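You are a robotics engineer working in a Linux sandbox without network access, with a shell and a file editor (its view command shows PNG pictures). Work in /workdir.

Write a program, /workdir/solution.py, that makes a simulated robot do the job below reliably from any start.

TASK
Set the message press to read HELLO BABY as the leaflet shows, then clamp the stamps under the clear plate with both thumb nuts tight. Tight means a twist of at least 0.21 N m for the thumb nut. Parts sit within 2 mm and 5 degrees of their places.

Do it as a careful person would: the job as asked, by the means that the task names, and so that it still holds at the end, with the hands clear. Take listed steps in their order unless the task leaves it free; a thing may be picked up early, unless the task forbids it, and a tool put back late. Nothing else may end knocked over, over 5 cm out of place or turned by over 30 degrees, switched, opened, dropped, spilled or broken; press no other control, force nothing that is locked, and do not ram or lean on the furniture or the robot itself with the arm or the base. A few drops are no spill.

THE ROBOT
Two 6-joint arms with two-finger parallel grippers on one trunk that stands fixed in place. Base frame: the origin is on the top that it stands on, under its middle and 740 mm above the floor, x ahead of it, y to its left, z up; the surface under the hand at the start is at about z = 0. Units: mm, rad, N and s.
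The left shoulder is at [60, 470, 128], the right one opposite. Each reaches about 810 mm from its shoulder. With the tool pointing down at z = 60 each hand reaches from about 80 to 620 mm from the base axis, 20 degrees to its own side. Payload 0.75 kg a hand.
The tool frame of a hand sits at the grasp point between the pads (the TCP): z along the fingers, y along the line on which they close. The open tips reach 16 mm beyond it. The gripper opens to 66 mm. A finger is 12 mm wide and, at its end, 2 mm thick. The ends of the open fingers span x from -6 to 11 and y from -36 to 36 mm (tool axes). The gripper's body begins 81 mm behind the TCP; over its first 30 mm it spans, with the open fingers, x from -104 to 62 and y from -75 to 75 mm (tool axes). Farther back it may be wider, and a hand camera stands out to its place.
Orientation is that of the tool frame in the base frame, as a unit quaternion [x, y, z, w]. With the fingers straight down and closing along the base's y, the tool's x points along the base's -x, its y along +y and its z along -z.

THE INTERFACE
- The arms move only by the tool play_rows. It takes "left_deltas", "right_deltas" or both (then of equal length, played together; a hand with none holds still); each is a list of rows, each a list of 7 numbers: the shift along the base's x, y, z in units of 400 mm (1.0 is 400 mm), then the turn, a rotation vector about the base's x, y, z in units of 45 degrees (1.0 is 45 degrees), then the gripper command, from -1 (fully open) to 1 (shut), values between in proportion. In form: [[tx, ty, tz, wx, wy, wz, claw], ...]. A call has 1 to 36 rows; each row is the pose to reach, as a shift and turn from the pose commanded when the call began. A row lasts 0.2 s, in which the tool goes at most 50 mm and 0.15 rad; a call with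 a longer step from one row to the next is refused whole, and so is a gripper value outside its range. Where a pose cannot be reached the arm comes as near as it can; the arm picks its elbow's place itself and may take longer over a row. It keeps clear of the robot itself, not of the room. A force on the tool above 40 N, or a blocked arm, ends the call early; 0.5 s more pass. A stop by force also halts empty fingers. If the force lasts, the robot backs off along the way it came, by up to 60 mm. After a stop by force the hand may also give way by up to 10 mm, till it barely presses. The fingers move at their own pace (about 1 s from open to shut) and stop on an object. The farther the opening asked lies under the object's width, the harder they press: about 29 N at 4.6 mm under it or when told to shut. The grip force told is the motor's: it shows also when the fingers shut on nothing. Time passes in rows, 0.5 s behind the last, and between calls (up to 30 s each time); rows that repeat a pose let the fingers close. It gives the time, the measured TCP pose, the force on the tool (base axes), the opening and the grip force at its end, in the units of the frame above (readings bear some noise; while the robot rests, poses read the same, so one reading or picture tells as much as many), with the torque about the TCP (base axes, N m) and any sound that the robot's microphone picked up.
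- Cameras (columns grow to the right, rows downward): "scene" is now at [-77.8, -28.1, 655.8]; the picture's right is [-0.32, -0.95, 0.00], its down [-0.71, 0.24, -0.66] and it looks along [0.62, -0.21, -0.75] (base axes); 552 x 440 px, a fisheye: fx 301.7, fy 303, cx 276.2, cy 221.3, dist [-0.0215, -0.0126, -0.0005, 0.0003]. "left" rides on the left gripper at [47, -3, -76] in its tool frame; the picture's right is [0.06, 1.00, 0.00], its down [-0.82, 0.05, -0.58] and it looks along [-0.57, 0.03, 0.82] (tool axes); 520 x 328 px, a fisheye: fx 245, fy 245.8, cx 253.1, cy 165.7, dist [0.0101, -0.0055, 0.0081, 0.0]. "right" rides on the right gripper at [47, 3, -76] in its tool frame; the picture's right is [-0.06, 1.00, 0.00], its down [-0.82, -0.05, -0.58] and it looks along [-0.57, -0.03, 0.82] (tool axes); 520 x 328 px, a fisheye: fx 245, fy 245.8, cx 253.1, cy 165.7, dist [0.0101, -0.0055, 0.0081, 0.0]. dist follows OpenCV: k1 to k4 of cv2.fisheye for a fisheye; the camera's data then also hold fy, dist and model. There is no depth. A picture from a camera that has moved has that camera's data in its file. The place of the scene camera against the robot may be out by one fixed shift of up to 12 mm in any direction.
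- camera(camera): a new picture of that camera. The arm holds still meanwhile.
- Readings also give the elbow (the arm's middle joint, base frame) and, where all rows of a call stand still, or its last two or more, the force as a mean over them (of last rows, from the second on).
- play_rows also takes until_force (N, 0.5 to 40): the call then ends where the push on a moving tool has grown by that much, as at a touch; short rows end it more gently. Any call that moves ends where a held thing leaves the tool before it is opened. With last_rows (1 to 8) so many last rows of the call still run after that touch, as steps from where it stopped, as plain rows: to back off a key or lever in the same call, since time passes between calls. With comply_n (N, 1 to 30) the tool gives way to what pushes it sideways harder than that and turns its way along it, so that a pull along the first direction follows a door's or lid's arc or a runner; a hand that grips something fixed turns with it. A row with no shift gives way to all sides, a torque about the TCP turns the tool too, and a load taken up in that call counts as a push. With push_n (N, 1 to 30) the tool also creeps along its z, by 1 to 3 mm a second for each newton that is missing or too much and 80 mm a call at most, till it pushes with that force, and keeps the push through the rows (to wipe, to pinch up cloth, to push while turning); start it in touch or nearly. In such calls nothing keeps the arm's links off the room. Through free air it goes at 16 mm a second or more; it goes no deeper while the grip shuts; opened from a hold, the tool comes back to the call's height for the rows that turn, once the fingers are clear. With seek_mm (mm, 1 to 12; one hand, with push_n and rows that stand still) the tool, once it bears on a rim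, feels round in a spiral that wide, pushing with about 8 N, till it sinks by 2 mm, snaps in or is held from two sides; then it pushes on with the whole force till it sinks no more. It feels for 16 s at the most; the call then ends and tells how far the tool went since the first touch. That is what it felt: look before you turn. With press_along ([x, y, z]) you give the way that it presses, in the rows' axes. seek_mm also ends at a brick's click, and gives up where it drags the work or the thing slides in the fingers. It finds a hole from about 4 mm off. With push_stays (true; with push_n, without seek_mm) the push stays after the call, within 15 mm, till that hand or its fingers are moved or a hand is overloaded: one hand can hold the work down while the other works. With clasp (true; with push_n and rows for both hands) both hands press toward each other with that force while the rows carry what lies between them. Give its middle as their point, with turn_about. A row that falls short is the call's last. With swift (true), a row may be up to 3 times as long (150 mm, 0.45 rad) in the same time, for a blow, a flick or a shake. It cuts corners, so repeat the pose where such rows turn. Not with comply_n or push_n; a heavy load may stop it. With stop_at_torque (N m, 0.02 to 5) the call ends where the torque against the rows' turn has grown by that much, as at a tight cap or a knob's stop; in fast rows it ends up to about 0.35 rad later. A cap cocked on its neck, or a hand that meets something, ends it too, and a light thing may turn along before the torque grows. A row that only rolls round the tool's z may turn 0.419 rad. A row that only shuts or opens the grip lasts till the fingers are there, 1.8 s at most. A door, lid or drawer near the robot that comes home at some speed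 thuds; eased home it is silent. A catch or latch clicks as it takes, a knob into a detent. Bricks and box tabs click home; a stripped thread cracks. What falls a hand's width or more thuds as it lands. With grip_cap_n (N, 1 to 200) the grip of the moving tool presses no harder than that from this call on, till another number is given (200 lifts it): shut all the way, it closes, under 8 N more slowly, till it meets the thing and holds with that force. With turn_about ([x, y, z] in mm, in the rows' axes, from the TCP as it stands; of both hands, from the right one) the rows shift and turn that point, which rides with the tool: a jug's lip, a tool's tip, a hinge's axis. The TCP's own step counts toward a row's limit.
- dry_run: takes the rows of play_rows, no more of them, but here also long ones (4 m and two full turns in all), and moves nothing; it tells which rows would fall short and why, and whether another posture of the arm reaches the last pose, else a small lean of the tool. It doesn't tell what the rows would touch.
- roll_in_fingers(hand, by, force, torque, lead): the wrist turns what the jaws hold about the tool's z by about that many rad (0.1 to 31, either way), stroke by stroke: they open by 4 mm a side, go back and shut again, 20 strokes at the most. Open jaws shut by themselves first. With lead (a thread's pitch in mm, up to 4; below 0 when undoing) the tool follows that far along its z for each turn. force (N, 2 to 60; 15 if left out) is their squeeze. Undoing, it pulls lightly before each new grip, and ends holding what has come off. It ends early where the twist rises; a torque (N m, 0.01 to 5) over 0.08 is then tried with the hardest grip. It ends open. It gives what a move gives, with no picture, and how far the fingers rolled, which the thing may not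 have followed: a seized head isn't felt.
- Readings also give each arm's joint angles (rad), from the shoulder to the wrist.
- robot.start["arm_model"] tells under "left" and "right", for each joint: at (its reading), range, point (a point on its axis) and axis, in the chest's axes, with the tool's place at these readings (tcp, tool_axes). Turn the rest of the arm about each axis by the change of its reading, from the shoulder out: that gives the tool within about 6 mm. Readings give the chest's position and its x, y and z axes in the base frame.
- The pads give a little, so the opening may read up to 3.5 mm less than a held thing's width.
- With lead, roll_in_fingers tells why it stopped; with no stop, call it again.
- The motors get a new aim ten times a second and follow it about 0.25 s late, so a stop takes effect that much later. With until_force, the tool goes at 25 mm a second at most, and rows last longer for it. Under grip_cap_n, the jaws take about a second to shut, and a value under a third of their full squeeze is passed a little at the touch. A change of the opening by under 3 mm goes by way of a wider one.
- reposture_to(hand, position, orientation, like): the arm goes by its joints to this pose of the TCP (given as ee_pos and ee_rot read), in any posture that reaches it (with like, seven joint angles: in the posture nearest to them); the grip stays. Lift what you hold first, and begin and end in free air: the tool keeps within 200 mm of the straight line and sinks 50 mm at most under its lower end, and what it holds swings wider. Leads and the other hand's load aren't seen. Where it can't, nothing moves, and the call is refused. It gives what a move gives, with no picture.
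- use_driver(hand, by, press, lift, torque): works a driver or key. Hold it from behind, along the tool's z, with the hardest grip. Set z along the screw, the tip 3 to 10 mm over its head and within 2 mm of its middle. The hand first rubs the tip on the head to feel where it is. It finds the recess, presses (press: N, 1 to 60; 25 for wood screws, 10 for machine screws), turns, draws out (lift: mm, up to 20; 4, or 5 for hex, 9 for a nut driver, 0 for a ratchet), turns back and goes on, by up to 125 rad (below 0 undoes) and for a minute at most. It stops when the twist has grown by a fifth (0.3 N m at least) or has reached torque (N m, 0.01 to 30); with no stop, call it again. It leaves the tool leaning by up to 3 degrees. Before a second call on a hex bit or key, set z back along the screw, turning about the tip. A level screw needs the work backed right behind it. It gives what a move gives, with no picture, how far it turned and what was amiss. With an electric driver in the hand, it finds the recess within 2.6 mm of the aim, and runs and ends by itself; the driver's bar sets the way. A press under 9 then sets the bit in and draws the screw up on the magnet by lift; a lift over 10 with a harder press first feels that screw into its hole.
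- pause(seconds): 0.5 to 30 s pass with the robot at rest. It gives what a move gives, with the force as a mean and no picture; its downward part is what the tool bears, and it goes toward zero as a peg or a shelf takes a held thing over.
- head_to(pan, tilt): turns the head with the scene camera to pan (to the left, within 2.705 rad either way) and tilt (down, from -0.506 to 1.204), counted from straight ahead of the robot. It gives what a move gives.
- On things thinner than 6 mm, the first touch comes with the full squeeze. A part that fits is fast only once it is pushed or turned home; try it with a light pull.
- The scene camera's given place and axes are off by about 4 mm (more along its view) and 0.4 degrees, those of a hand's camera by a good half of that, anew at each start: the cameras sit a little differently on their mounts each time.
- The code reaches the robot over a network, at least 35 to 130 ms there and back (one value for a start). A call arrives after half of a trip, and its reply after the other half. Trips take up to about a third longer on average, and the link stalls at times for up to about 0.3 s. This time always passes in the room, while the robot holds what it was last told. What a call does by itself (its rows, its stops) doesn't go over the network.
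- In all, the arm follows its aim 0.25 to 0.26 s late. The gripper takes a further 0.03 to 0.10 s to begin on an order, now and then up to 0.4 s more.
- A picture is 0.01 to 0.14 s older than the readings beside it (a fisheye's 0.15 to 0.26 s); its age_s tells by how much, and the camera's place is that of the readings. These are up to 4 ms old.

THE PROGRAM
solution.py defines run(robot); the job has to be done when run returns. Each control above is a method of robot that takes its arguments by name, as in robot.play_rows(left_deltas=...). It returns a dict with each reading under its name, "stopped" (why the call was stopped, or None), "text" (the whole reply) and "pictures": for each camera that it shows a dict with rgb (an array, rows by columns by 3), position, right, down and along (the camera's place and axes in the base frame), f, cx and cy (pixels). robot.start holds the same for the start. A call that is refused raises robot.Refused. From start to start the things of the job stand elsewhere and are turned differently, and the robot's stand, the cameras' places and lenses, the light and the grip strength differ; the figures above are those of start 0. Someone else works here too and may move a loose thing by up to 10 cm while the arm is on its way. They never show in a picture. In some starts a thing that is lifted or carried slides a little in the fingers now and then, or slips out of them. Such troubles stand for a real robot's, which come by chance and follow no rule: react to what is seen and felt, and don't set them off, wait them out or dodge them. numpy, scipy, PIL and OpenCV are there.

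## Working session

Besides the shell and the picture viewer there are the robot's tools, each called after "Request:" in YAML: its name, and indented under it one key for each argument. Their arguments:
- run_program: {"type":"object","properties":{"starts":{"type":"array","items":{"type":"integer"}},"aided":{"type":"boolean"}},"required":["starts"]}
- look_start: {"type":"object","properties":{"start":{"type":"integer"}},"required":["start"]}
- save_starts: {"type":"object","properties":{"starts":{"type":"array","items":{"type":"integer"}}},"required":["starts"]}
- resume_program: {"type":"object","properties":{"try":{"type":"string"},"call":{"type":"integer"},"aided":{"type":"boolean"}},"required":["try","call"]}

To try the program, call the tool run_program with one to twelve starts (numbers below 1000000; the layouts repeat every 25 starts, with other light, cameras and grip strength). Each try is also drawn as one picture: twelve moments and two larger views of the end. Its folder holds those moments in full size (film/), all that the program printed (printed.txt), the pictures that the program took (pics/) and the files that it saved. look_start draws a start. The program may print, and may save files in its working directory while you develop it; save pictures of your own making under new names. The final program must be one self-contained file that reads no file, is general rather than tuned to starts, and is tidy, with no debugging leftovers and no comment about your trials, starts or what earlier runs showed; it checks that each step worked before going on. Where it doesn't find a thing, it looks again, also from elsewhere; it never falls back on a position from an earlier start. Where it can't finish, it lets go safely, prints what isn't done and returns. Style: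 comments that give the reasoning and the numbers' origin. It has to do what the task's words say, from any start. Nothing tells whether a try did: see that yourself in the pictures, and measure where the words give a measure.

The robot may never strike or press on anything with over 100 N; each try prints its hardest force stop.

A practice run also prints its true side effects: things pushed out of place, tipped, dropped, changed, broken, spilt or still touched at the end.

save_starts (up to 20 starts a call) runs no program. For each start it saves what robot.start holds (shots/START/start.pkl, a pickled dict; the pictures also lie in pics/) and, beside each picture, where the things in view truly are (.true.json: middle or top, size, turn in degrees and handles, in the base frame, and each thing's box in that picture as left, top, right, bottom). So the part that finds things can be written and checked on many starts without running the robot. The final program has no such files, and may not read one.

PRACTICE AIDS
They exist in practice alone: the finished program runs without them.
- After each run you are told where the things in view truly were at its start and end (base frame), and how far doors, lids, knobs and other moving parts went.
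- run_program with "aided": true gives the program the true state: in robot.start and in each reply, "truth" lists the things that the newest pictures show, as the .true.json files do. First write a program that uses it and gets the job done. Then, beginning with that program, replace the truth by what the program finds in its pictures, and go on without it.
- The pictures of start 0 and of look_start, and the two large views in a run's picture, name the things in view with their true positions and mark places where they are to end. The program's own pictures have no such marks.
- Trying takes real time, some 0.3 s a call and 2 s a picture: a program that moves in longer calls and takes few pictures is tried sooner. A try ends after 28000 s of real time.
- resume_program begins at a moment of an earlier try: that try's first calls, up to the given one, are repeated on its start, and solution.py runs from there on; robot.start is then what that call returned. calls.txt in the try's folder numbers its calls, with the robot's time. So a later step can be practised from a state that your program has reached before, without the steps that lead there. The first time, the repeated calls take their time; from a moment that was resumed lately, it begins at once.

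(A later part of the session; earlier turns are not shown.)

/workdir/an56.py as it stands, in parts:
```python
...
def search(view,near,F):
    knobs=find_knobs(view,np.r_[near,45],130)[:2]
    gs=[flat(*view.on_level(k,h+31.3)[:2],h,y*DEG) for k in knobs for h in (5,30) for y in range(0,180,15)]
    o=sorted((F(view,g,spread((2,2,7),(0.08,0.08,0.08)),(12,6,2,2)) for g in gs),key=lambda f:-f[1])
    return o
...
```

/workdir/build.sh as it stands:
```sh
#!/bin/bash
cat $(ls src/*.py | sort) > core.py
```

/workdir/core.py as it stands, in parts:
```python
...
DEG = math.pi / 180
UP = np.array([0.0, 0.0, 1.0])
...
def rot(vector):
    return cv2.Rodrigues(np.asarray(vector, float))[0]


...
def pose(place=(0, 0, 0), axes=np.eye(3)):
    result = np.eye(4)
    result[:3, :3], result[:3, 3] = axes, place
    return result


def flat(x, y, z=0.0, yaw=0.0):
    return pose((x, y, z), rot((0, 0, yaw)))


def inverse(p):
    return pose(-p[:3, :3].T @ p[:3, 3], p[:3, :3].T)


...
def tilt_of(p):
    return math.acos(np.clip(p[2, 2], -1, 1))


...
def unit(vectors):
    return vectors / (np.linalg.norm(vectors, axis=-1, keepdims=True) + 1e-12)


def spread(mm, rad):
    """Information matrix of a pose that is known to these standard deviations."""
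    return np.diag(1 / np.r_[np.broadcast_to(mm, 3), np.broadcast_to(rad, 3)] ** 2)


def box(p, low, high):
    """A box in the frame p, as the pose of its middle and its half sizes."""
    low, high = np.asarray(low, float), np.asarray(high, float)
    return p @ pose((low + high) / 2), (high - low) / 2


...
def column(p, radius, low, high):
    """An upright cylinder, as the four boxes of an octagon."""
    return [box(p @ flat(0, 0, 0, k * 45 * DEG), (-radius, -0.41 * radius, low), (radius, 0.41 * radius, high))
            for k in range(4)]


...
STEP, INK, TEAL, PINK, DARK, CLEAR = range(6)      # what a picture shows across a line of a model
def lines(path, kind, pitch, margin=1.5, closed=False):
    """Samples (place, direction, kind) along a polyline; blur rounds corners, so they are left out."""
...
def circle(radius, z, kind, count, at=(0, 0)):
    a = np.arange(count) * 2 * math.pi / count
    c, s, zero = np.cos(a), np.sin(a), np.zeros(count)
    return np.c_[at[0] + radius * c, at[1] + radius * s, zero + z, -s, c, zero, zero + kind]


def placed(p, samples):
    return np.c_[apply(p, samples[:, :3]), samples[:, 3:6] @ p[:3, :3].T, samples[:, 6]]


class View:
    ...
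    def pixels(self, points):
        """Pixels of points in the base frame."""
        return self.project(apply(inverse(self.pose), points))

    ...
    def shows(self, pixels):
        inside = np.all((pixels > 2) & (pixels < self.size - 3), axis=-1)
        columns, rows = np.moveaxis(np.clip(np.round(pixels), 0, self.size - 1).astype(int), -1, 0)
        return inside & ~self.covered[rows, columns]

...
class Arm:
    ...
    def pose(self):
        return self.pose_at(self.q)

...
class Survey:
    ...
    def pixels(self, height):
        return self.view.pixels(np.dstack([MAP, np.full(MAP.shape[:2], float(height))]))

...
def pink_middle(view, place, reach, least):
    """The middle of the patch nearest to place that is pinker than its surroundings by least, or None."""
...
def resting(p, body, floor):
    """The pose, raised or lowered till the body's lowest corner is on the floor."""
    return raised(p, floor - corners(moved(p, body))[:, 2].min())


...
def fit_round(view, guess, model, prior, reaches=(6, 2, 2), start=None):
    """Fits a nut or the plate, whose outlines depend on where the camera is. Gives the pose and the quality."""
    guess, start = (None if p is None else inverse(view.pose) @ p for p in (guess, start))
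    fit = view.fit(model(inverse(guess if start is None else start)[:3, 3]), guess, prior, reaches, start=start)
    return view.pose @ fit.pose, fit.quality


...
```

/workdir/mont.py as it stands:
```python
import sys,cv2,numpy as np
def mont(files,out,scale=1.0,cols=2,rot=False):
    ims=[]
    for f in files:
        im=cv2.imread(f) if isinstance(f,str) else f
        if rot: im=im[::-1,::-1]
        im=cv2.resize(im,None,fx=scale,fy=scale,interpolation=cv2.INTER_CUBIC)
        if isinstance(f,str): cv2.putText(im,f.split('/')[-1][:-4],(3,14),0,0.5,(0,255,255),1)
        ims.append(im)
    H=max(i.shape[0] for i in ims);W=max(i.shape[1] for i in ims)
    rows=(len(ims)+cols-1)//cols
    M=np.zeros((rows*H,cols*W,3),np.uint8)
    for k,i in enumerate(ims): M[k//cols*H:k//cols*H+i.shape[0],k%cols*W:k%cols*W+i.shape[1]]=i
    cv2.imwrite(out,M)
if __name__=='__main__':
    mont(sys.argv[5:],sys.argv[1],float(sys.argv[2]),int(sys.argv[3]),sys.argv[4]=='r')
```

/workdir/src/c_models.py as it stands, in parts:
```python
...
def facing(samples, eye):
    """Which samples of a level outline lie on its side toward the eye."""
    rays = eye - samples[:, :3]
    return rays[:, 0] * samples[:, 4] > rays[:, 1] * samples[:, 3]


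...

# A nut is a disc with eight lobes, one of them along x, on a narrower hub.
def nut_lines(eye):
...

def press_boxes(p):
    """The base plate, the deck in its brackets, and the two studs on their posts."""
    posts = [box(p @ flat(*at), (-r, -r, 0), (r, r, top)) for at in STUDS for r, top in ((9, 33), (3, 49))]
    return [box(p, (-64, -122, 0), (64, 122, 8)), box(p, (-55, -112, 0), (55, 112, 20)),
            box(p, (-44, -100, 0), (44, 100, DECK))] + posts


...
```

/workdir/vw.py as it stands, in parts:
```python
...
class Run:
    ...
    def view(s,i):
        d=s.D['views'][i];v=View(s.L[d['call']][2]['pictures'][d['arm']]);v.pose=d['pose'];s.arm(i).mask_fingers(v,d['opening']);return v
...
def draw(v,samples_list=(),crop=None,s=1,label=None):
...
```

```bash
cd /workdir; cat > an68.py <<'E'
import re,glob,collections
n=collections.Counter()
for f in sorted(glob.glob('runs/0[12][0-9]_*/notes.txt')):
    if int(f[5:8])<15: continue
    thing=None;prev=''
    for l in open(f):
        m=re.search(r'gripped (\w+)',l)
        if m: thing=m[1];n[thing]+=1;k=0;pushed=False
        if 'insert' in l or 'down' in l: pushed=True
        m=re.search(r'  load [^\[]*\[([^\]]*)\]',l[5:])
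        if m and thing:
            v=[float(x) for x in m[1].split()];k+=1
            if k<=2 and not pushed and max(abs(x) for x in v[:3])>2.2: print(f[5:-10],thing,k,v)
print(n)
E
python an68.py
```

```text
015_start26 stamp 1 [0.14, -0.58, 2.29, -3.01, -7.34, 4.29]
015_start26 stamp 1 [-0.12, -0.24, 8.96, 0.44, -52.11, -0.32]
015_start26 plate 1 [0.07, -2.38, 0.68, -9.9, -4.9, -5.93]
015_start27 stamp 1 [0.04, -3.3, -0.45, 0.18, -2.68, -1.23]
015_start27 plate 1 [1.9, 0.14, -2.55, 6.82, -7.66, 7.25]
015_start27 nut 1 [-0.33, 0.06, 2.47, -9.18, -0.61, 1.54]
015_start31 stamp 1 [-0.06, 0.26, 2.74, -7.73, 3.99, -0.04]
015_start44 stamp 1 [0.2, 2.28, -0.11, -22.02, -6.71, -5.43]
015_start44 stamp 1 [0.15, -2.67, -1.42, -4.61, -6.46, 5.75]
015_start44 plate 1 [-2.53, -0.05, -1.4, -0.75, 7.45, 4.18]
016_start25 stamp 1 [-0.0, -1.01, 2.37, 12.9, -0.82, -6.0]
016_start25 plate 2 [-0.02, -0.2, -5.27, -7.42, 8.55, 22.64]
016_start25 plate 1 [2.69, -0.31, -2.59, -6.63, -6.47, -0.51]
016_start29 stamp 1 [0.11, 2.97, 4.49, 21.85, -4.99, 2.7]
016_start29 stamp 1 [-0.12, -1.88, 2.71, -5.39, 5.12, -5.88]
016_start30 stamp 1 [-0.12, 0.33, 2.32, 12.8, 6.3, -2.44]
016_start30 stamp 1 [2.26, 0.09, 0.07, -0.25, -82.79, 15.31]
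016_start30 stamp 2 [-3.16, 0.01, -0.47, 3.52, 169.11, -3.26]
016_start30 stamp 1 [0.06, -0.13, 5.77, -14.04, 3.34, 11.15]
016_start30 nut 1 [-0.35, -0.93, 2.39, 9.81, -2.78, -0.19]
016_start33 stamp 1 [0.0, -1.31, 2.96, 4.65, -4.64, 0.75]
016_start33 stamp 1 [0.04, 0.32, 2.25, -8.27, -2.98, 1.5]
016_start35 stamp 1 [-0.08, 2.75, -0.68, 3.36, 11.66, -5.38]
016_start35 stamp 1 [-0.63, 5.71, -2.71, 327.89, 39.33, 30.19]
016_start36 stamp 1 [0.08, 5.43, -2.31, 173.03, 1.98, -0.97]
016_start36 stamp 2 [0.05, -3.52, 2.73, -155.93, 0.18, -9.69]
016_start37 nut 2 [-0.65, -0.39, -2.98, 3.78, -4.54, -0.46]
016_start37 nut 1 [1.32, -0.59, 2.27, -2.46, -4.39, -3.1]
016_start39 stamp 2 [0.12, -0.32, -2.52, -3.74, 8.4, 2.44]
016_start39 stamp 1 [1.64, 0.08, 2.93, -0.82, -2.54, -2.19]
016_start39 plate 1 [0.92, -0.29, -4.32, -7.62, -1.73, -0.72]
016_start40 stamp 1 [0.36, 0.22, 2.36, -3.45, -2.58, -5.83]
016_start40 stamp 1 [-0.05, 0.55, 2.37, 17.6, -1.66, -3.51]
016_start41 stamp 2 [-2.59, 0.08, -1.42, 3.48, 143.7, -1.12]
016_start41 stamp 1 [-0.02, 0.17, 5.49, 19.43, 3.67, 0.9]
016_start42 stamp 1 [0.1, -2.65, 5.4, -22.54, 8.57, -4.18]
016_start42 stamp 1 [0.16, -9.26, 1.61, -368.39, 0.12, 1.95]
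016_start42 stamp 2 [0.1, -0.25, -2.42, -14.56, 4.08, -4.22]
016_start42 stamp 2 [0.07, -1.52, 7.77, 14.26, -6.29, -3.8]
017_start28 nut 1 [0.95, -2.52, -0.92, -4.9, 0.81, 0.31]
017_start32 stamp 2 [0.0, 0.21, -5.06, 1.96, 0.16, -0.54]
017_start32 nut 1 [0.57, -0.29, -3.24, -8.23, -8.35, -1.51]
017_start35 stamp 2 [-0.12, 2.72, 0.1, 29.83, 4.17, 0.47]
017_start35 stamp 1 [0.15, 3.27, 0.36, 311.33, -10.36, 8.46]
017_start35 stamp 2 [-0.21, 3.75, -4.41, 65.76, -1.34, -0.24]
017_start35 stamp 1 [-0.11, 2.91, -0.14, 23.89, 5.85, -3.91]
017_start35 stamp 1 [-0.03, -0.86, -2.21, -14.61, 4.89, -1.49]
017_start35 plate 1 [0.9, 1.47, -3.94, 8.15, 3.76, 5.58]
017_start35 nut 2 [0.44, -1.06, -3.99, -73.54, -29.29, -0.24]
017_start41 stamp 1 [-0.05, 0.35, 2.78, 16.44, 0.2, 3.13]
017_start42 stamp 1 [0.05, -7.78, 0.64, -259.54, 2.79, -0.1]
017_start43 nut 1 [0.59, -0.25, 2.31, -5.74, -14.24, -2.49]
017_start45 stamp 1 [-0.01, 2.48, 0.06, 18.44, -2.53, -1.66]
017_start45 stamp 1 [-0.05, 0.4, 2.27, 4.36, 4.26, -0.39]
017_start45 stamp 1 [-0.06, -3.06, 3.8, 27.43, 10.92, 5.9]
017_start47 stamp 1 [0.07, -0.03, 6.65, 106.84, -0.8, -13.82]
017_start47 plate 1 [-3.19, -0.12, -0.82, -2.76, 4.56, 4.97]
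017_start49 stamp 1 [0.26, -2.42, 8.42, -0.29, -8.03, 7.01]
018_start58 stamp 1 [-0.2, 1.02, 2.64, 9.17, 1.75, 0.73]
018_start59 stamp 2 [-0.02, -2.96, -0.87, -146.42, 0.91, -1.24]
018_start60 plate 1 [0.28, 0.32, 2.9, 0.37, -2.23, 3.82]
018_start61 stamp 1 [0.19, 3.3, -1.46, 136.09, -0.48, 5.93]
018_start66 stamp 1 [-0.16, 2.65, 1.91, 31.63, 2.06, 6.39]
018_start66 stamp 1 [-0.17, 0.19, 2.27, 10.01, 7.04, -2.33]
018_start66 nut 1 [-1.19, 0.49, 2.38, -2.49, 1.03, 4.08]
018_start67 stamp 1 [0.22, -8.28, 1.85, -381.16, 1.69, 3.2]
018_start67 stamp 1 [0.07, -2.43, 1.99, 27.76, 4.89, -3.82]
018_start70 stamp 1 [0.01, 0.29, 5.88, -26.59, 4.73, -9.82]
018_start70 stamp 1 [0.0, -0.63, 3.93, -3.36, -2.9, -2.3]
018_start70 stamp 1 [-0.16, -2.08, 2.53, 28.06, 15.24, 2.52]
018_start70 stamp 1 [0.05, 0.2, 3.83, -28.65, -1.39, -2.68]
018_start72 stamp 1 [0.07, 0.34, 2.89, 17.31, 0.21, 3.33]
018_start72 stamp 1 [0.03, -1.19, 3.32, -10.37, 2.85, -9.06]
018_start74 stamp 1 [-0.28, 0.4, -2.38, -2.58, 9.99, -1.04]
018_start74 nut 1 [0.84, -1.96, 3.29, 24.8, 9.48, -3.22]
019_start50 nut 2 [-0.44, 0.2, -2.81, 16.74, 33.93, 0.16]
019_start51 stamp 1 [0.27, 1.72, 2.99, 4.07, -11.95, -3.01]
019_start51 stamp 1 [0.0, -1.59, 4.13, -5.8, -0.81, 1.97]
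019_start51 stamp 1 [2.33, -0.0, 0.71, 7.32, -17.7, 1.02]
019_start52 stamp 1 [-0.14, 2.62, 0.52, -3.86, 7.85, 2.2]
019_start52 nut 1 [-1.7, 0.7, 3.38, -6.59, -11.65, 3.45]
019_start54 stamp 1 [-0.28, 3.77, -0.88, 97.55, 34.31, -25.48]
019_start54 stamp 1 [0.26, 5.49, 5.74, 256.38, 23.09, -2.92]
019_start55 stamp 1 [0.43, -3.23, 1.72, -13.11, -9.61, 2.65]
019_start55 stamp 1 [0.79, 7.25, -0.24, 361.02, 11.32, -11.8]
019_start55 stamp 2 [0.35, -1.79, 10.41, 0.88, 4.16, -4.8]
019_start55 stamp 1 [-0.14, 0.85, 3.16, 30.02, -0.95, -4.88]
019_start55 stamp 2 [-8.03, 0.21, 2.83, -0.69, 18.04, -6.3]
019_start55 stamp 1 [-2.81, -0.22, 0.16, 15.39, 22.02, 3.53]
019_start55 stamp 1 [0.08, 0.44, 2.41, 26.08, 4.02, 7.79]
019_start55 plate 1 [1.43, -0.01, 2.65, -3.06, -7.66, 0.67]
019_start62 stamp 1 [-0.07, 1.03, -2.4, -17.0, 5.57, -4.5]
019_start62 stamp 1 [-0.02, 2.32, 0.05, -3.25, 2.46, -2.63]
019_start62 stamp 1 [-0.28, -0.83, 2.86, -7.32, 2.44, -3.01]
019_start64 stamp 1 [-0.01, 0.62, 2.35, -4.54, -0.49, 4.41]
019_start64 plate 1 [-0.6, -0.78, -2.46, -5.81, 1.63, 5.16]
021_start50 stamp 1 [-0.06, -4.78, 3.39, -6.95, -10.33, -3.1]
021_start50 stamp 2 [0.35, 5.65, -6.21, -7.01, 3.28, 1.68]
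021_start50 stamp 1 [0.28, 3.02, -1.88, 316.82, -0.42, -1.01]
021_start50 stamp 1 [0.01, 5.89, -0.33, -9.59, -11.28, -4.34]
021_start50 stamp 1 [-0.0, -3.55, 2.18, -7.93, -0.17, -8.78]
021_start52 stamp 1 [0.05, 0.53, 2.8, -8.28, 2.83, 2.36]
021_start54 stamp 1 [0.04, 2.73, -0.99, 122.45, 0.97, -0.24]
021_start54 nut 1 [2.44, 1.13, 3.39, 5.97, -6.78, 3.33]
021_start55 stamp 1 [0.15, 0.82, 2.74, 24.29, 1.45, 5.47]
021_start55 nut 1 [0.11, -0.01, 3.43, 3.6, -11.54, 0.67]
021_start63 stamp 1 [-0.04, 2.34, -0.84, 14.15, 2.7, 1.36]
021_start63 stamp 1 [-0.06, 1.43, 2.66, -7.89, 4.21, -0.75]
021_start63 stamp 1 [-0.05, -0.53, 2.39, 14.68, 3.67, -1.3]
021_start64 plate 1 [-0.87, -0.08, 2.95, 2.81, -2.61, 1.74]
025_start112 stamp 1 [-0.35, -1.07, -2.39, 6.89, 29.3, -17.36]
025_start112 plate 1 [0.09, -0.3, -2.4, -11.56, -8.77, -6.05]
025_start112 plate 2 [0.17, 0.2, -3.73, 5.94, -1.03, -75.55]
025_start112 nut 1 [-0.54, -1.25, 4.47, 8.17, -0.39, -3.0]
025_start113 stamp 1 [-0.44, 1.12, 2.35, 0.65, 7.43, -5.66]
025_start114 stamp 2 [0.15, 0.16, -2.47, -4.22, 0.78, -1.66]
025_start114 stamp 1 [1.23, 0.51, 2.47, 6.84, 8.7, -12.4]
025_start114 stamp 1 [-0.32, -0.13, 4.65, -1.16, 12.53, -7.21]
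025_start114 nut 1 [0.05, 0.18, -2.49, -35.73, 14.64, -0.5]
025_start115 plate 2 [-0.13, 0.24, -5.57, 2.23, -1.81, 22.26]
025_start116 stamp 1 [0.01, 2.96, 1.96, -11.3, -0.14, -2.34]
025_start116 nut 1 [-1.25, -0.55, 4.1, 4.26, -12.39, -1.72]
025_start117 stamp 2 [0.14, 1.55, 3.59, 3.91, 13.21, -3.7]
025_start117 stamp 1 [-0.1, -5.85, -0.18, -252.83, 6.76, 6.91]
025_start117 stamp 1 [0.07, -0.63, -2.3, -2.84, 1.21, -3.41]
025_start118 stamp 1 [0.2, -0.58, 2.64, 6.94, -1.31, -2.98]
025_start118 nut 1 [0.34, 0.79, 2.3, -10.73, 2.11, 3.39]
025_start118 nut 1 [0.82, -0.33, 2.59, -8.36, -10.7, 1.75]
025_start119 stamp 1 [0.14, -0.85, 2.9, 1.5, -1.93, 8.59]
025_start119 nut 1 [0.33, -0.76, 2.68, 13.81, 4.37, -3.77]
025_start120 stamp 1 [-0.05, 0.86, 2.92, -5.38, 1.37, 3.27]
025_start120 nut 1 [1.35, -0.71, 2.29, 4.98, 9.06, -2.99]
025_start121 stamp 2 [0.15, 0.11, -2.71, -5.29, -6.4, 2.84]
025_start121 stamp 1 [0.39, 1.25, 2.72, 7.7, -9.83, 3.34]
025_start121 plate 2 [0.17, 0.22, -6.12, 6.36, -1.74, -51.25]
025_start122 stamp 2 [-0.03, -0.52, -2.22, -9.04, 10.34, -4.15]
025_start123 stamp 1 [0.08, 2.5, 0.85, 9.29, -3.97, -0.55]
025_start123 stamp 1 [0.09, -1.5, 3.18, 18.44, -4.27, 0.26]
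026_start130 nut 1 [-0.69, -1.67, 2.92, 14.14, -0.31, 0.14]
026_start131 stamp 1 [-0.07, 2.13, 2.38, 19.7, 15.91, -7.96]
026_start132 stamp 1 [-0.04, 3.47, 0.87, 0.78, 5.86, -3.83]
026_start132 plate 1 [-1.09, 0.02, 2.35, -0.48, 0.44, 2.07]
026_start133 stamp 1 [0.02, -0.25, 2.3, 27.81, -4.5, -4.94]
026_start133 stamp 1 [-0.13, 2.39, -0.0, 2.58, 4.35, -3.45]
026_start133 stamp 1 [-0.08, -2.89, 0.12, -11.09, 3.46, 1.74]
026_start133 plate 1 [0.05, 0.28, 2.36, 1.68, 1.85, -5.2]
026_start135 stamp 1 [-0.01, -0.29, 3.08, 34.2, -3.79, 0.93]
026_start135 stamp 1 [-0.03, 2.08, 2.87, -7.43, 2.46, 2.08]
026_start51 stamp 1 [-0.33, -2.22, -0.31, 5.73, 4.04, 0.58]
026_start51 stamp 1 [0.17, -1.04, 2.81, -4.72, -3.21, -12.89]
026_start56 plate 1 [-0.11, -0.93, -3.83, -5.9, 3.1, -0.17]
026_start62 stamp 2 [0.06, -0.12, -3.12, -6.18, 5.69, 1.27]
026_start62 stamp 1 [0.21, -2.34, -0.22, -12.94, -3.16, -9.24]
026_start63 stamp 1 [0.0, -1.88, 3.3, 9.28, 1.22, -1.97]
027_start62 nut 1 [0.94, 2.42, 0.84, 11.38, -2.55, -1.64]
028_start137 stamp 1 [0.5, 7.42, -0.37, 349.67, 8.1, -33.28]
028_start137 stamp 1 [0.22, 0.31, 3.59, 16.7, -4.5, -3.28]
028_start137 stamp 1 [-0.04, 3.42, 2.77, 25.49, 1.03, -11.83]
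028_start137 stamp 2 [-0.31, 0.32, -2.39, -0.78, 12.76, 3.51]
028_start137 stamp 1 [-0.22, -0.12, 3.27, -16.59, 2.26, -2.77]
028_start139 stamp 2 [-0.58, -0.01, -2.63, 2.23, 1.73, -1.48]
028_start139 stamp 1 [-0.07, -1.64, 3.82, 0.15, -2.69, 3.1]
028_start139 plate 2 [-0.13, 0.06, -3.42, 3.47, 3.43, 17.04]
028_start139 plate 1 [2.97, 0.04, -0.32, 2.89, -1.47, -4.47]
028_start139 plate 1 [0.0, -0.01, 2.68, 1.29, 0.58, -0.48]
028_start140 stamp 2 [0.02, -0.09, -3.44, -1.54, 0.34, -1.48]
028_start140 stamp 1 [-0.15, 0.72, 2.82, -2.82, -0.29, 2.8]
028_start140 nut 2 [0.36, -0.12, -3.98, 4.86, 5.92, -1.71]
028_start141 stamp 1 [-0.01, -1.79, 3.91, 25.72, 3.37, -2.27]
028_start141 nut 1 [-1.06, -2.31, 2.97, 12.17, -5.5, -1.46]
028_start142 stamp 1 [-0.01, 2.4, -0.32, -1.92, 4.62, 2.21]
028_start142 stamp 1 [-0.06, -5.83, 0.86, -251.08, 2.53, -3.53]
028_start143 stamp 1 [-0.24, 2.94, 2.17, -0.55, 12.65, -0.28]
028_start143 stamp 1 [-0.04, 3.21, 5.18, -2.03, 2.05, -5.12]
028_start143 stamp 1 [0.33, 2.55, -0.55, 1.52, -5.76, 1.84]
028_start144 stamp 1 [-0.1, -0.09, 4.64, 1.06, 1.1, 11.73]
Counter({'stamp': 966, 'nut': 206, 'plate': 146})
```

```bash
cd /workdir; ./build.sh; cat > an69.py <<'E'
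from vw import *
R=Run('038_start141');ims=[]
for i in range(43,67):
    v=R.view(i);c=v.pixels(np.array([194.,-7,50]))
    if v.shows(c[None])[0]: ims.append(draw(v,crop=(c,40),s=3,label=str(i)))
mont(ims,'v/a.png',1,6)
E
python an69.py; ls runs/031_start148 runs/03[234]_start148; ls runs/031_start148/pics | tail -30; tail -20 runs/031_start148/printed.txt
```

```text
runs/031_start148:
calls.txt
film
film.png
pics
printed.txt
solution.py

runs/032_start148:
calls.txt
film
film.png
pics
printed.txt
solution.py

runs/033_start148:
calls.txt
film
film.png
pics
printed.txt
solution.py

runs/034_start148:
calls.txt
film
film.png
pics
printed.txt
solution.py
601_right.json
601_right.png
603_right.json
603_right.png
605_right.json
605_right.png
608_right.json
608_right.png
611_right.json
611_right.png
613_right.json
613_right.png
618_left.json
618_left.png
620_left.json
620_left.png
622_left.json
622_left.png
624_left.json
624_left.png
626_left.json
626_left.png
628_left.json
628_left.png
630_left.json
630_left.png
633_left.json
633_left.png
635_left.json
635_left.png
the nut is not seen in its place
the nut is no longer where it was
the nut at y = 84 withstands 0.45 N m
Not done: no nut was found. The steps after that one are not done either.
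```

View /workdir/v/a.png

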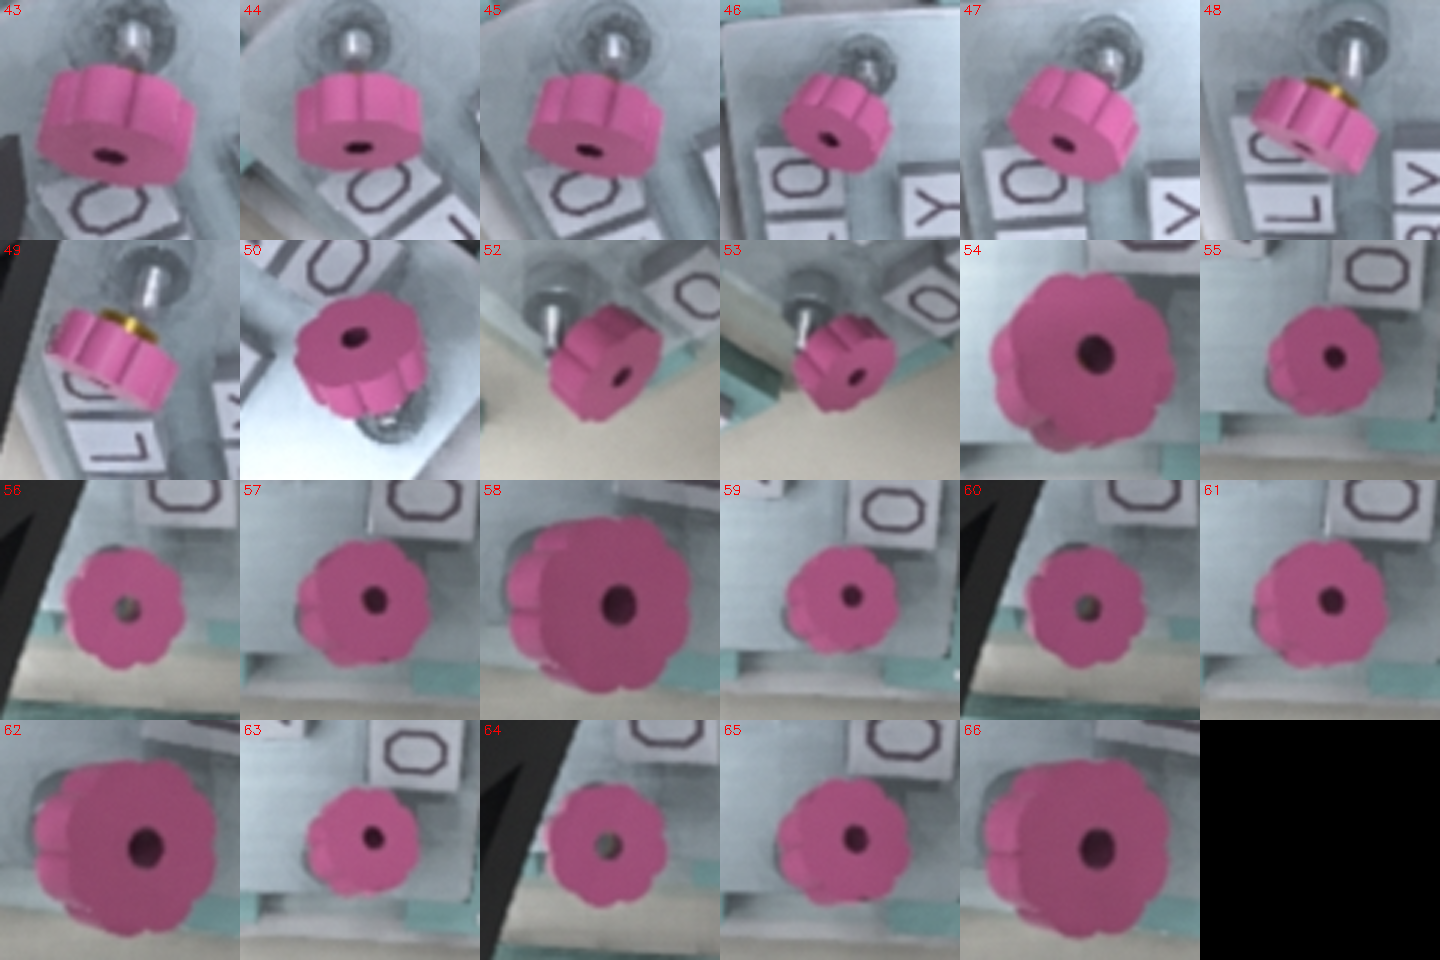

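```bash
cd /workdir; cp -r src src_ctx12; cat src/g_routes.py | sed -n 1,60p; python - <<'E'
import re
p='src/c_models.py';s=open(p).read()
a=s.index('# A nut is a disc with eight lobes');b=s.index('def press_boxes')
s=s[:a]+'''# A nut is a pink disc with eight lobes, one of them along x, on a brass hub.
DISC, HUB = column(flat(0, 0, 0, 22.5 * DEG), 13.3, 5, 15), box(flat(0, 0, 0, 22.5 * DEG), (-6, -6, 0), (6, 6, 5))


def nut_lines(eye):
    """The rims of the disc, and the bore. From the side its two flanks show too, and from there or below the hub."""
    angles = (np.arange(8)[:, None] * 45 + (-15, -7, 0, 7, 15)).ravel() * DEG + np.array([[0], [0.01]])
    radii, samples = 13.25 + 1.1 * np.abs(np.cos(4 * angles)), []
    for z, outward in ((15, 1), (5, -1)):
        at, ahead = np.stack([radii * np.cos(angles), radii * np.sin(angles), np.full(angles.shape, z)], axis=-1)
        rim = np.c_[at, unit(ahead - at), np.full(len(at), PINK)]
        near, face = facing(rim, eye), (eye[2] - z) * outward > 0
        rim[near & face, 6] = STEP
        rim[:, 3:6] *= outward if face else -outward
        samples.append(rim[near | face])
    rise, toward = unit(eye - 10 * UP)[2], flat(0, 0, 0, math.atan2(eye[1], eye[0]))
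    if abs(rise) < 0.6:
        samples += [placed(toward, lines([(2, 14 * side, 10 - 5 * side), (2, 14 * side, 10 + 5 * side)], PINK, 2))
                    for side in (1, -1)]
    if rise < 0.2:
        hub = circle(6, 0, STEP, 20)
        samples.append(hub[facing(hub, eye) | (rise < -0.2)])
    if abs(rise) > 0.3:
        samples.append(circle(3.14, 15 * (rise > 0), DARK, 12))
    return np.vstack(samples)


'''+s[b:]
open(p,'w').write(s)
E
./build.sh; cat > an70.py <<'E'
from vw import *
import time
R=Run('038_start141');ims=[]
def general(view,place,reach):
    middle=pink_middle(view,place+12*UP,reach,0.3)
    if middle is None: return []
    out=[]
    for tip in (0,30,60,90,120,150,180):
        for yaw in range(0,360 if tip%180 else 45,20 if tip%180 else 15):
            g=resting(flat(*middle[:2],0,yaw*DEG)@pose(axes=rot((0,tip*DEG,0)))@inverse(DISC[0][0]),DISC+[HUB],place[2])
            m=DISC[0][0]
            p,q=fit_round(view,g,nut_lines,spread(3,0.15),(8,4,2,2))
            p,q=fit_round(view,p,nut_lines,spread(2,0.1),(2,2))
            out.append((q,tip,p))
    return sorted(out,key=lambda o:-o[0])
for i in range(43,67):
    v=R.view(i);c=v.pixels(np.array([194.,-7,50]))
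    if not v.shows(c[None])[0]: continue
    t=time.time();o=general(v,np.array([194.,-7,39]),14)
    if not o: print(i,None);continue
    q,tip,p=o[0];print(i,round(time.time()-t,1),[(round(q,2),tip,round(tilt_of(p)/DEG)) for q,tip,p in o[:3]],'other',[(round(q,2),round(tilt_of(p)/DEG)) for q,tip,p2 in o if p2[:3,2]@p[:3,2]<0.9 for p in [p2]][:2],(p@DISC[0][0])[:3,3],p[:3,2])
    l=inverse(v.pose)@p
    ims.append(draw(v,[(placed(l,nut_lines(inverse(l)[:3,3])),(0,255,0))],crop=(c,40),s=3,label=f'{i} {q:.2f}'))
mont(ims,'v/a.png',1,6)
E
python an70.py
```

```text
# ------------------------------------------------------------------ ways through the room

TABLE = box(np.eye(4), (-2000, -2000, -100), (2000, 2000, 0))


def robot_boxes(arms):
    return moved(arms[0].base, MAST) + [b for arm in arms for b in moved(arm.base, base_boxes(arm.link.shoulder))]


class Space:
    """What one arm has to keep clear of: the given boxes, the table, the mast and its own base."""

    def __init__(self, arm, boxes, load=None):
        self.arm, self.load = arm, np.zeros((0, 3)) if load is None else load
        self.mast = moved(arm.base, MAST)
        self.boxes = boxes + [TABLE]
        self.body = robot_boxes([arm])
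        # Ways lead 14 mm above all low things: a load that slips has then not far to fall.
        tops = [middle[2, 3] + np.abs(middle[2, :3]) @ half for middle, half in boxes]
        self.ceiling = 14 + max([top for top in tops if top < 100], default=50)

    def points(self, p, opening):
        return apply(p, np.vstack([hand_points(round(opening)), self.load]))

    def gaps(self, q, opening):
        """Clearance from the room, and from the robot itself, which counts the forearm (35 mm thick) too."""
        frames = self.arm.link.frames(q)
        forearm = apply(self.arm.base, np.linspace(frames[2][:3, 3], frames[3][:3, 3], 12))
        points = self.points(self.arm.pose_at(q), opening)
        return clearance(points, self.boxes), min(clearance(points, self.body), clearance(forearm, self.mast) - 35)

    def aloft(self, q):
        """The way from q up over the low things; at the arm's full length it also draws in."""
        p = self.arm.pose_at(q)
        rise = self.ceiling - self.points(p, FULL_OPENING)[:, 2].min()
        if rise < 3:
            return []
        inward = unit((self.arm.shoulder - p[:3, 3]) * (1, 1, 0))
        for share in (0, 0.2, 0.5, 1):
            path = self.arm.straight(q, pose(rise * (UP + share * inward)) @ p)
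            if path:
                return path
        return []

    def across(self, a, b):
        """Joint path along a straight line of the TCP, with the hand rolling evenly, or None."""
        first, last = self.arm.pose_at(a), self.arm.pose_at(b)
        count = 2 + int(max(np.linalg.norm(last[:3, 3] - first[:3, 3]) / 20, np.abs(b - a).max() / 0.12))
        path = []
        for share in np.arange(1, count) / count:
            q, between = a + share * (b - a), first + share * (last - first)
            along = unit(between[:3, 2])
            side = unit(np.cross(along, (1, 0, 0)))
            found = self.arm.link.backward(inverse(self.arm.base) @ pose(
                between[:3, 3], np.array([np.cross(side, along), side, along]).T))
            if found is None:
                return None
            path.append(np.r_[(found - self.arm.bend(found))[:5], q[5]])Traceback (most recent call last):
  File "/workdir/an70.py", line 21, in <module>
    q,tip,p=o[0];print(i,round(time.time()-t,1),[(round(q,2),tip,round(tilt_of(p)/DEG)) for q,tip,p in o[:3]],'other',[(round(q,2),round(tilt_of(p)/DEG)) for q,tip,p2 in o if p2[:3,2]@p[:3,2]<0.9 for p in [p2]][:2],(p@DISC[0][0])[:3,3],p[:3,2])
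                                                                                                                                                                                        ^
UnboundLocalError: cannot access local variable 'p' where it is not associated with a value
```

View /workdir/v/a.png

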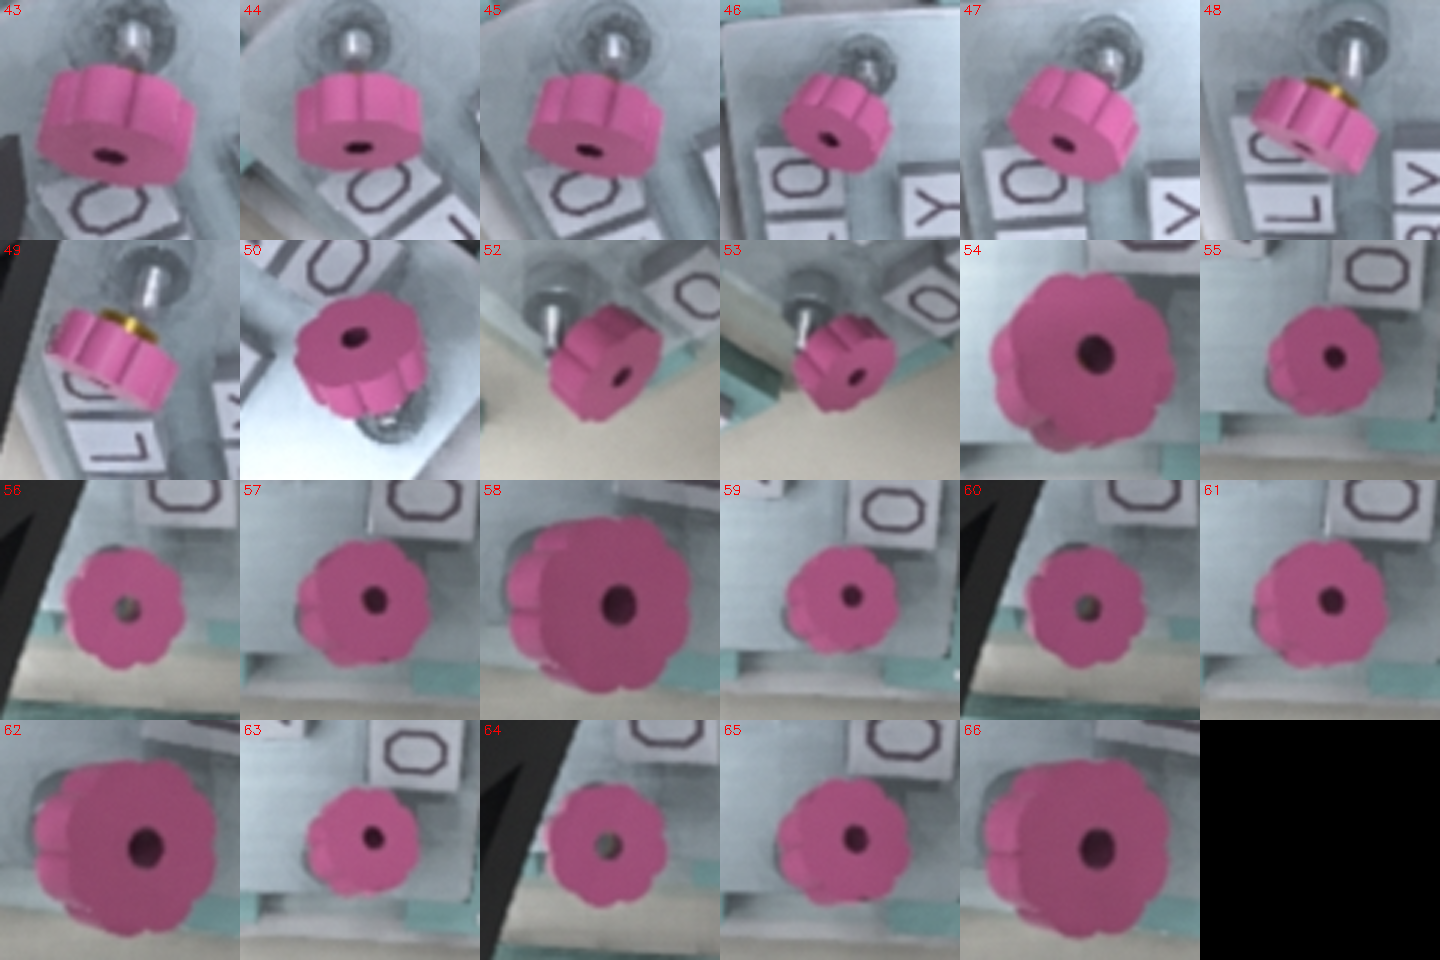

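```bash
cd /workdir; sed -i "s/\[(round(q,2),round(tilt_of(p)\/DEG)) for q,tip,p2 in o if p2\[:3,2\]@p\[:3,2\]<0.9 for p in \[p2\]\]/[(round(q,2),round(tilt_of(p2)\/DEG)) for q,tip,p2 in o if p2[:3,2]@p[:3,2]<0.9]/; s/(round(q,2),tip,round(tilt_of(p)\/DEG)) for q,tip,p in o\[:3\]/(round(q,2),tip,round(tilt_of(p1)\/DEG)) for q,tip,p1 in o[:3]/" an70.py; python an70.py
```

```text
43 1.8 [(0.81, 30, 42), (0.81, 30, 42), (0.8, 30, 42)] other [(0.59, 142), (0.59, 142)] [195.52  -7.55  54.21] [0.44 0.5  0.74]
44 1.9 [(0.84, 60, 41), (0.84, 60, 41), (0.84, 30, 41)] other [(0.62, 139), (0.62, 142)] [194.51  -8.12  53.84] [0.44 0.49 0.75]
45 2.0 [(0.86, 30, 41), (0.86, 60, 41), (0.86, 30, 41)] other [(0.62, 140), (0.62, 86)] [195.39  -7.67  53.93] [0.43 0.49 0.76]
46 2.0 [(0.86, 60, 41), (0.86, 30, 41), (0.86, 60, 41)] other [(0.69, 139), (0.69, 139)] [195.91  -8.14  55.14] [0.45 0.48 0.75]
47 1.9 [(0.85, 60, 42), (0.84, 30, 41), (0.84, 30, 41)] other [(0.69, 139), (0.67, 140)] [196.05  -8.72  55.86] [0.45 0.49 0.75]
48 2.0 [(0.74, 30, 41), (0.74, 30, 40), (0.73, 30, 40)] other [(0.7, 139), (0.69, 140)] [195.55  -9.66  55.22] [0.43 0.49 0.76]
49 1.9 [(0.71, 30, 39), (0.68, 30, 40), (0.68, 30, 41)] other [(0.66, 138), (0.65, 138)] [195.96  -8.43  51.58] [0.42 0.48 0.77]
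50 1.9 [(0.89, 60, 41), (0.88, 30, 41), (0.88, 60, 41)] other [(0.64, 15), (0.63, 7)] [196.54  -6.48  55.36] [0.43 0.5  0.75]
52 2.0 [(0.84, 60, 41), (0.84, 30, 41), (0.84, 30, 41)] other [(0.65, 140), (0.65, 140)] [193.37  -4.82  52.82] [0.44 0.49 0.75]
53 2.0 [(0.88, 60, 40), (0.88, 60, 40), (0.88, 30, 40)] other [(0.71, 140), (0.71, 140)] [193.36  -3.94  52.87] [0.44 0.48 0.76]
54 1.9 [(0.91, 30, 40), (0.91, 60, 40), (0.91, 30, 40)] other [(0.61, 19), (0.6, 8)] [194.09  -6.31  53.11] [0.43 0.48 0.76]
55 1.9 [(0.82, 60, 40), (0.81, 30, 38), (0.81, 60, 40)] other [(0.73, 11), (0.72, 15)] [194.35  -5.38  53.44] [0.43 0.47 0.77]
56 1.9 [(0.89, 30, 41), (0.89, 30, 40), (0.89, 60, 41)] other [(0.58, 136), (0.58, 144)] [194.92  -5.98  52.49] [0.37 0.54 0.76]
57 1.9 [(0.84, 90, 40), (0.84, 60, 40), (0.84, 60, 40)] other [(0.71, 14), (0.7, 14)] [194.18  -5.98  52.99] [0.44 0.48 0.76]
58 1.9 [(0.89, 30, 41), (0.89, 30, 41), (0.89, 60, 41)] other [(0.62, 38), (0.62, 28)] [193.7   -5.68  52.58] [0.45 0.48 0.76]
59 1.9 [(0.8, 60, 40), (0.8, 60, 40), (0.8, 90, 41)] other [(0.74, 11), (0.74, 11)] [193.62  -5.91  53.15] [0.44 0.47 0.76]
60 1.9 [(0.87, 0, 36), (0.87, 30, 42), (0.87, 60, 42)] other [(0.63, 41), (0.55, 143)] [195.46  -6.64  51.25] [0.2  0.55 0.81]
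61 2.0 [(0.85, 90, 40), (0.85, 60, 40), (0.85, 60, 40)] other [(0.69, 14), (0.69, 22)] [193.86  -6.14  53.46] [0.44 0.47 0.77]
62 2.0 [(0.87, 30, 41), (0.87, 30, 41), (0.87, 30, 41)] other [(0.62, 28), (0.62, 28)] [194.62  -5.81  52.96] [0.45 0.47 0.76]
63 2.0 [(0.79, 60, 41), (0.79, 60, 41), (0.79, 90, 41)] other [(0.75, 13), (0.75, 14)] [194.03  -5.59  53.87] [0.44 0.48 0.76]
64 1.9 [(0.95, 60, 41), (0.95, 60, 41), (0.94, 30, 40)] other [(0.57, 145), (0.57, 138)] [194.88  -6.73  51.5 ] [0.41 0.52 0.75]
65 1.9 [(0.84, 60, 41), (0.84, 90, 41), (0.84, 60, 41)] other [(0.69, 22), (0.68, 23)] [194.25  -5.94  53.3 ] [0.44 0.48 0.76]
66 2.0 [(0.89, 60, 41), (0.89, 30, 41), (0.89, 30, 41)] other [(0.6, 28), (0.6, 28)] [193.25  -5.84  53.57] [0.44 0.48 0.76]
```

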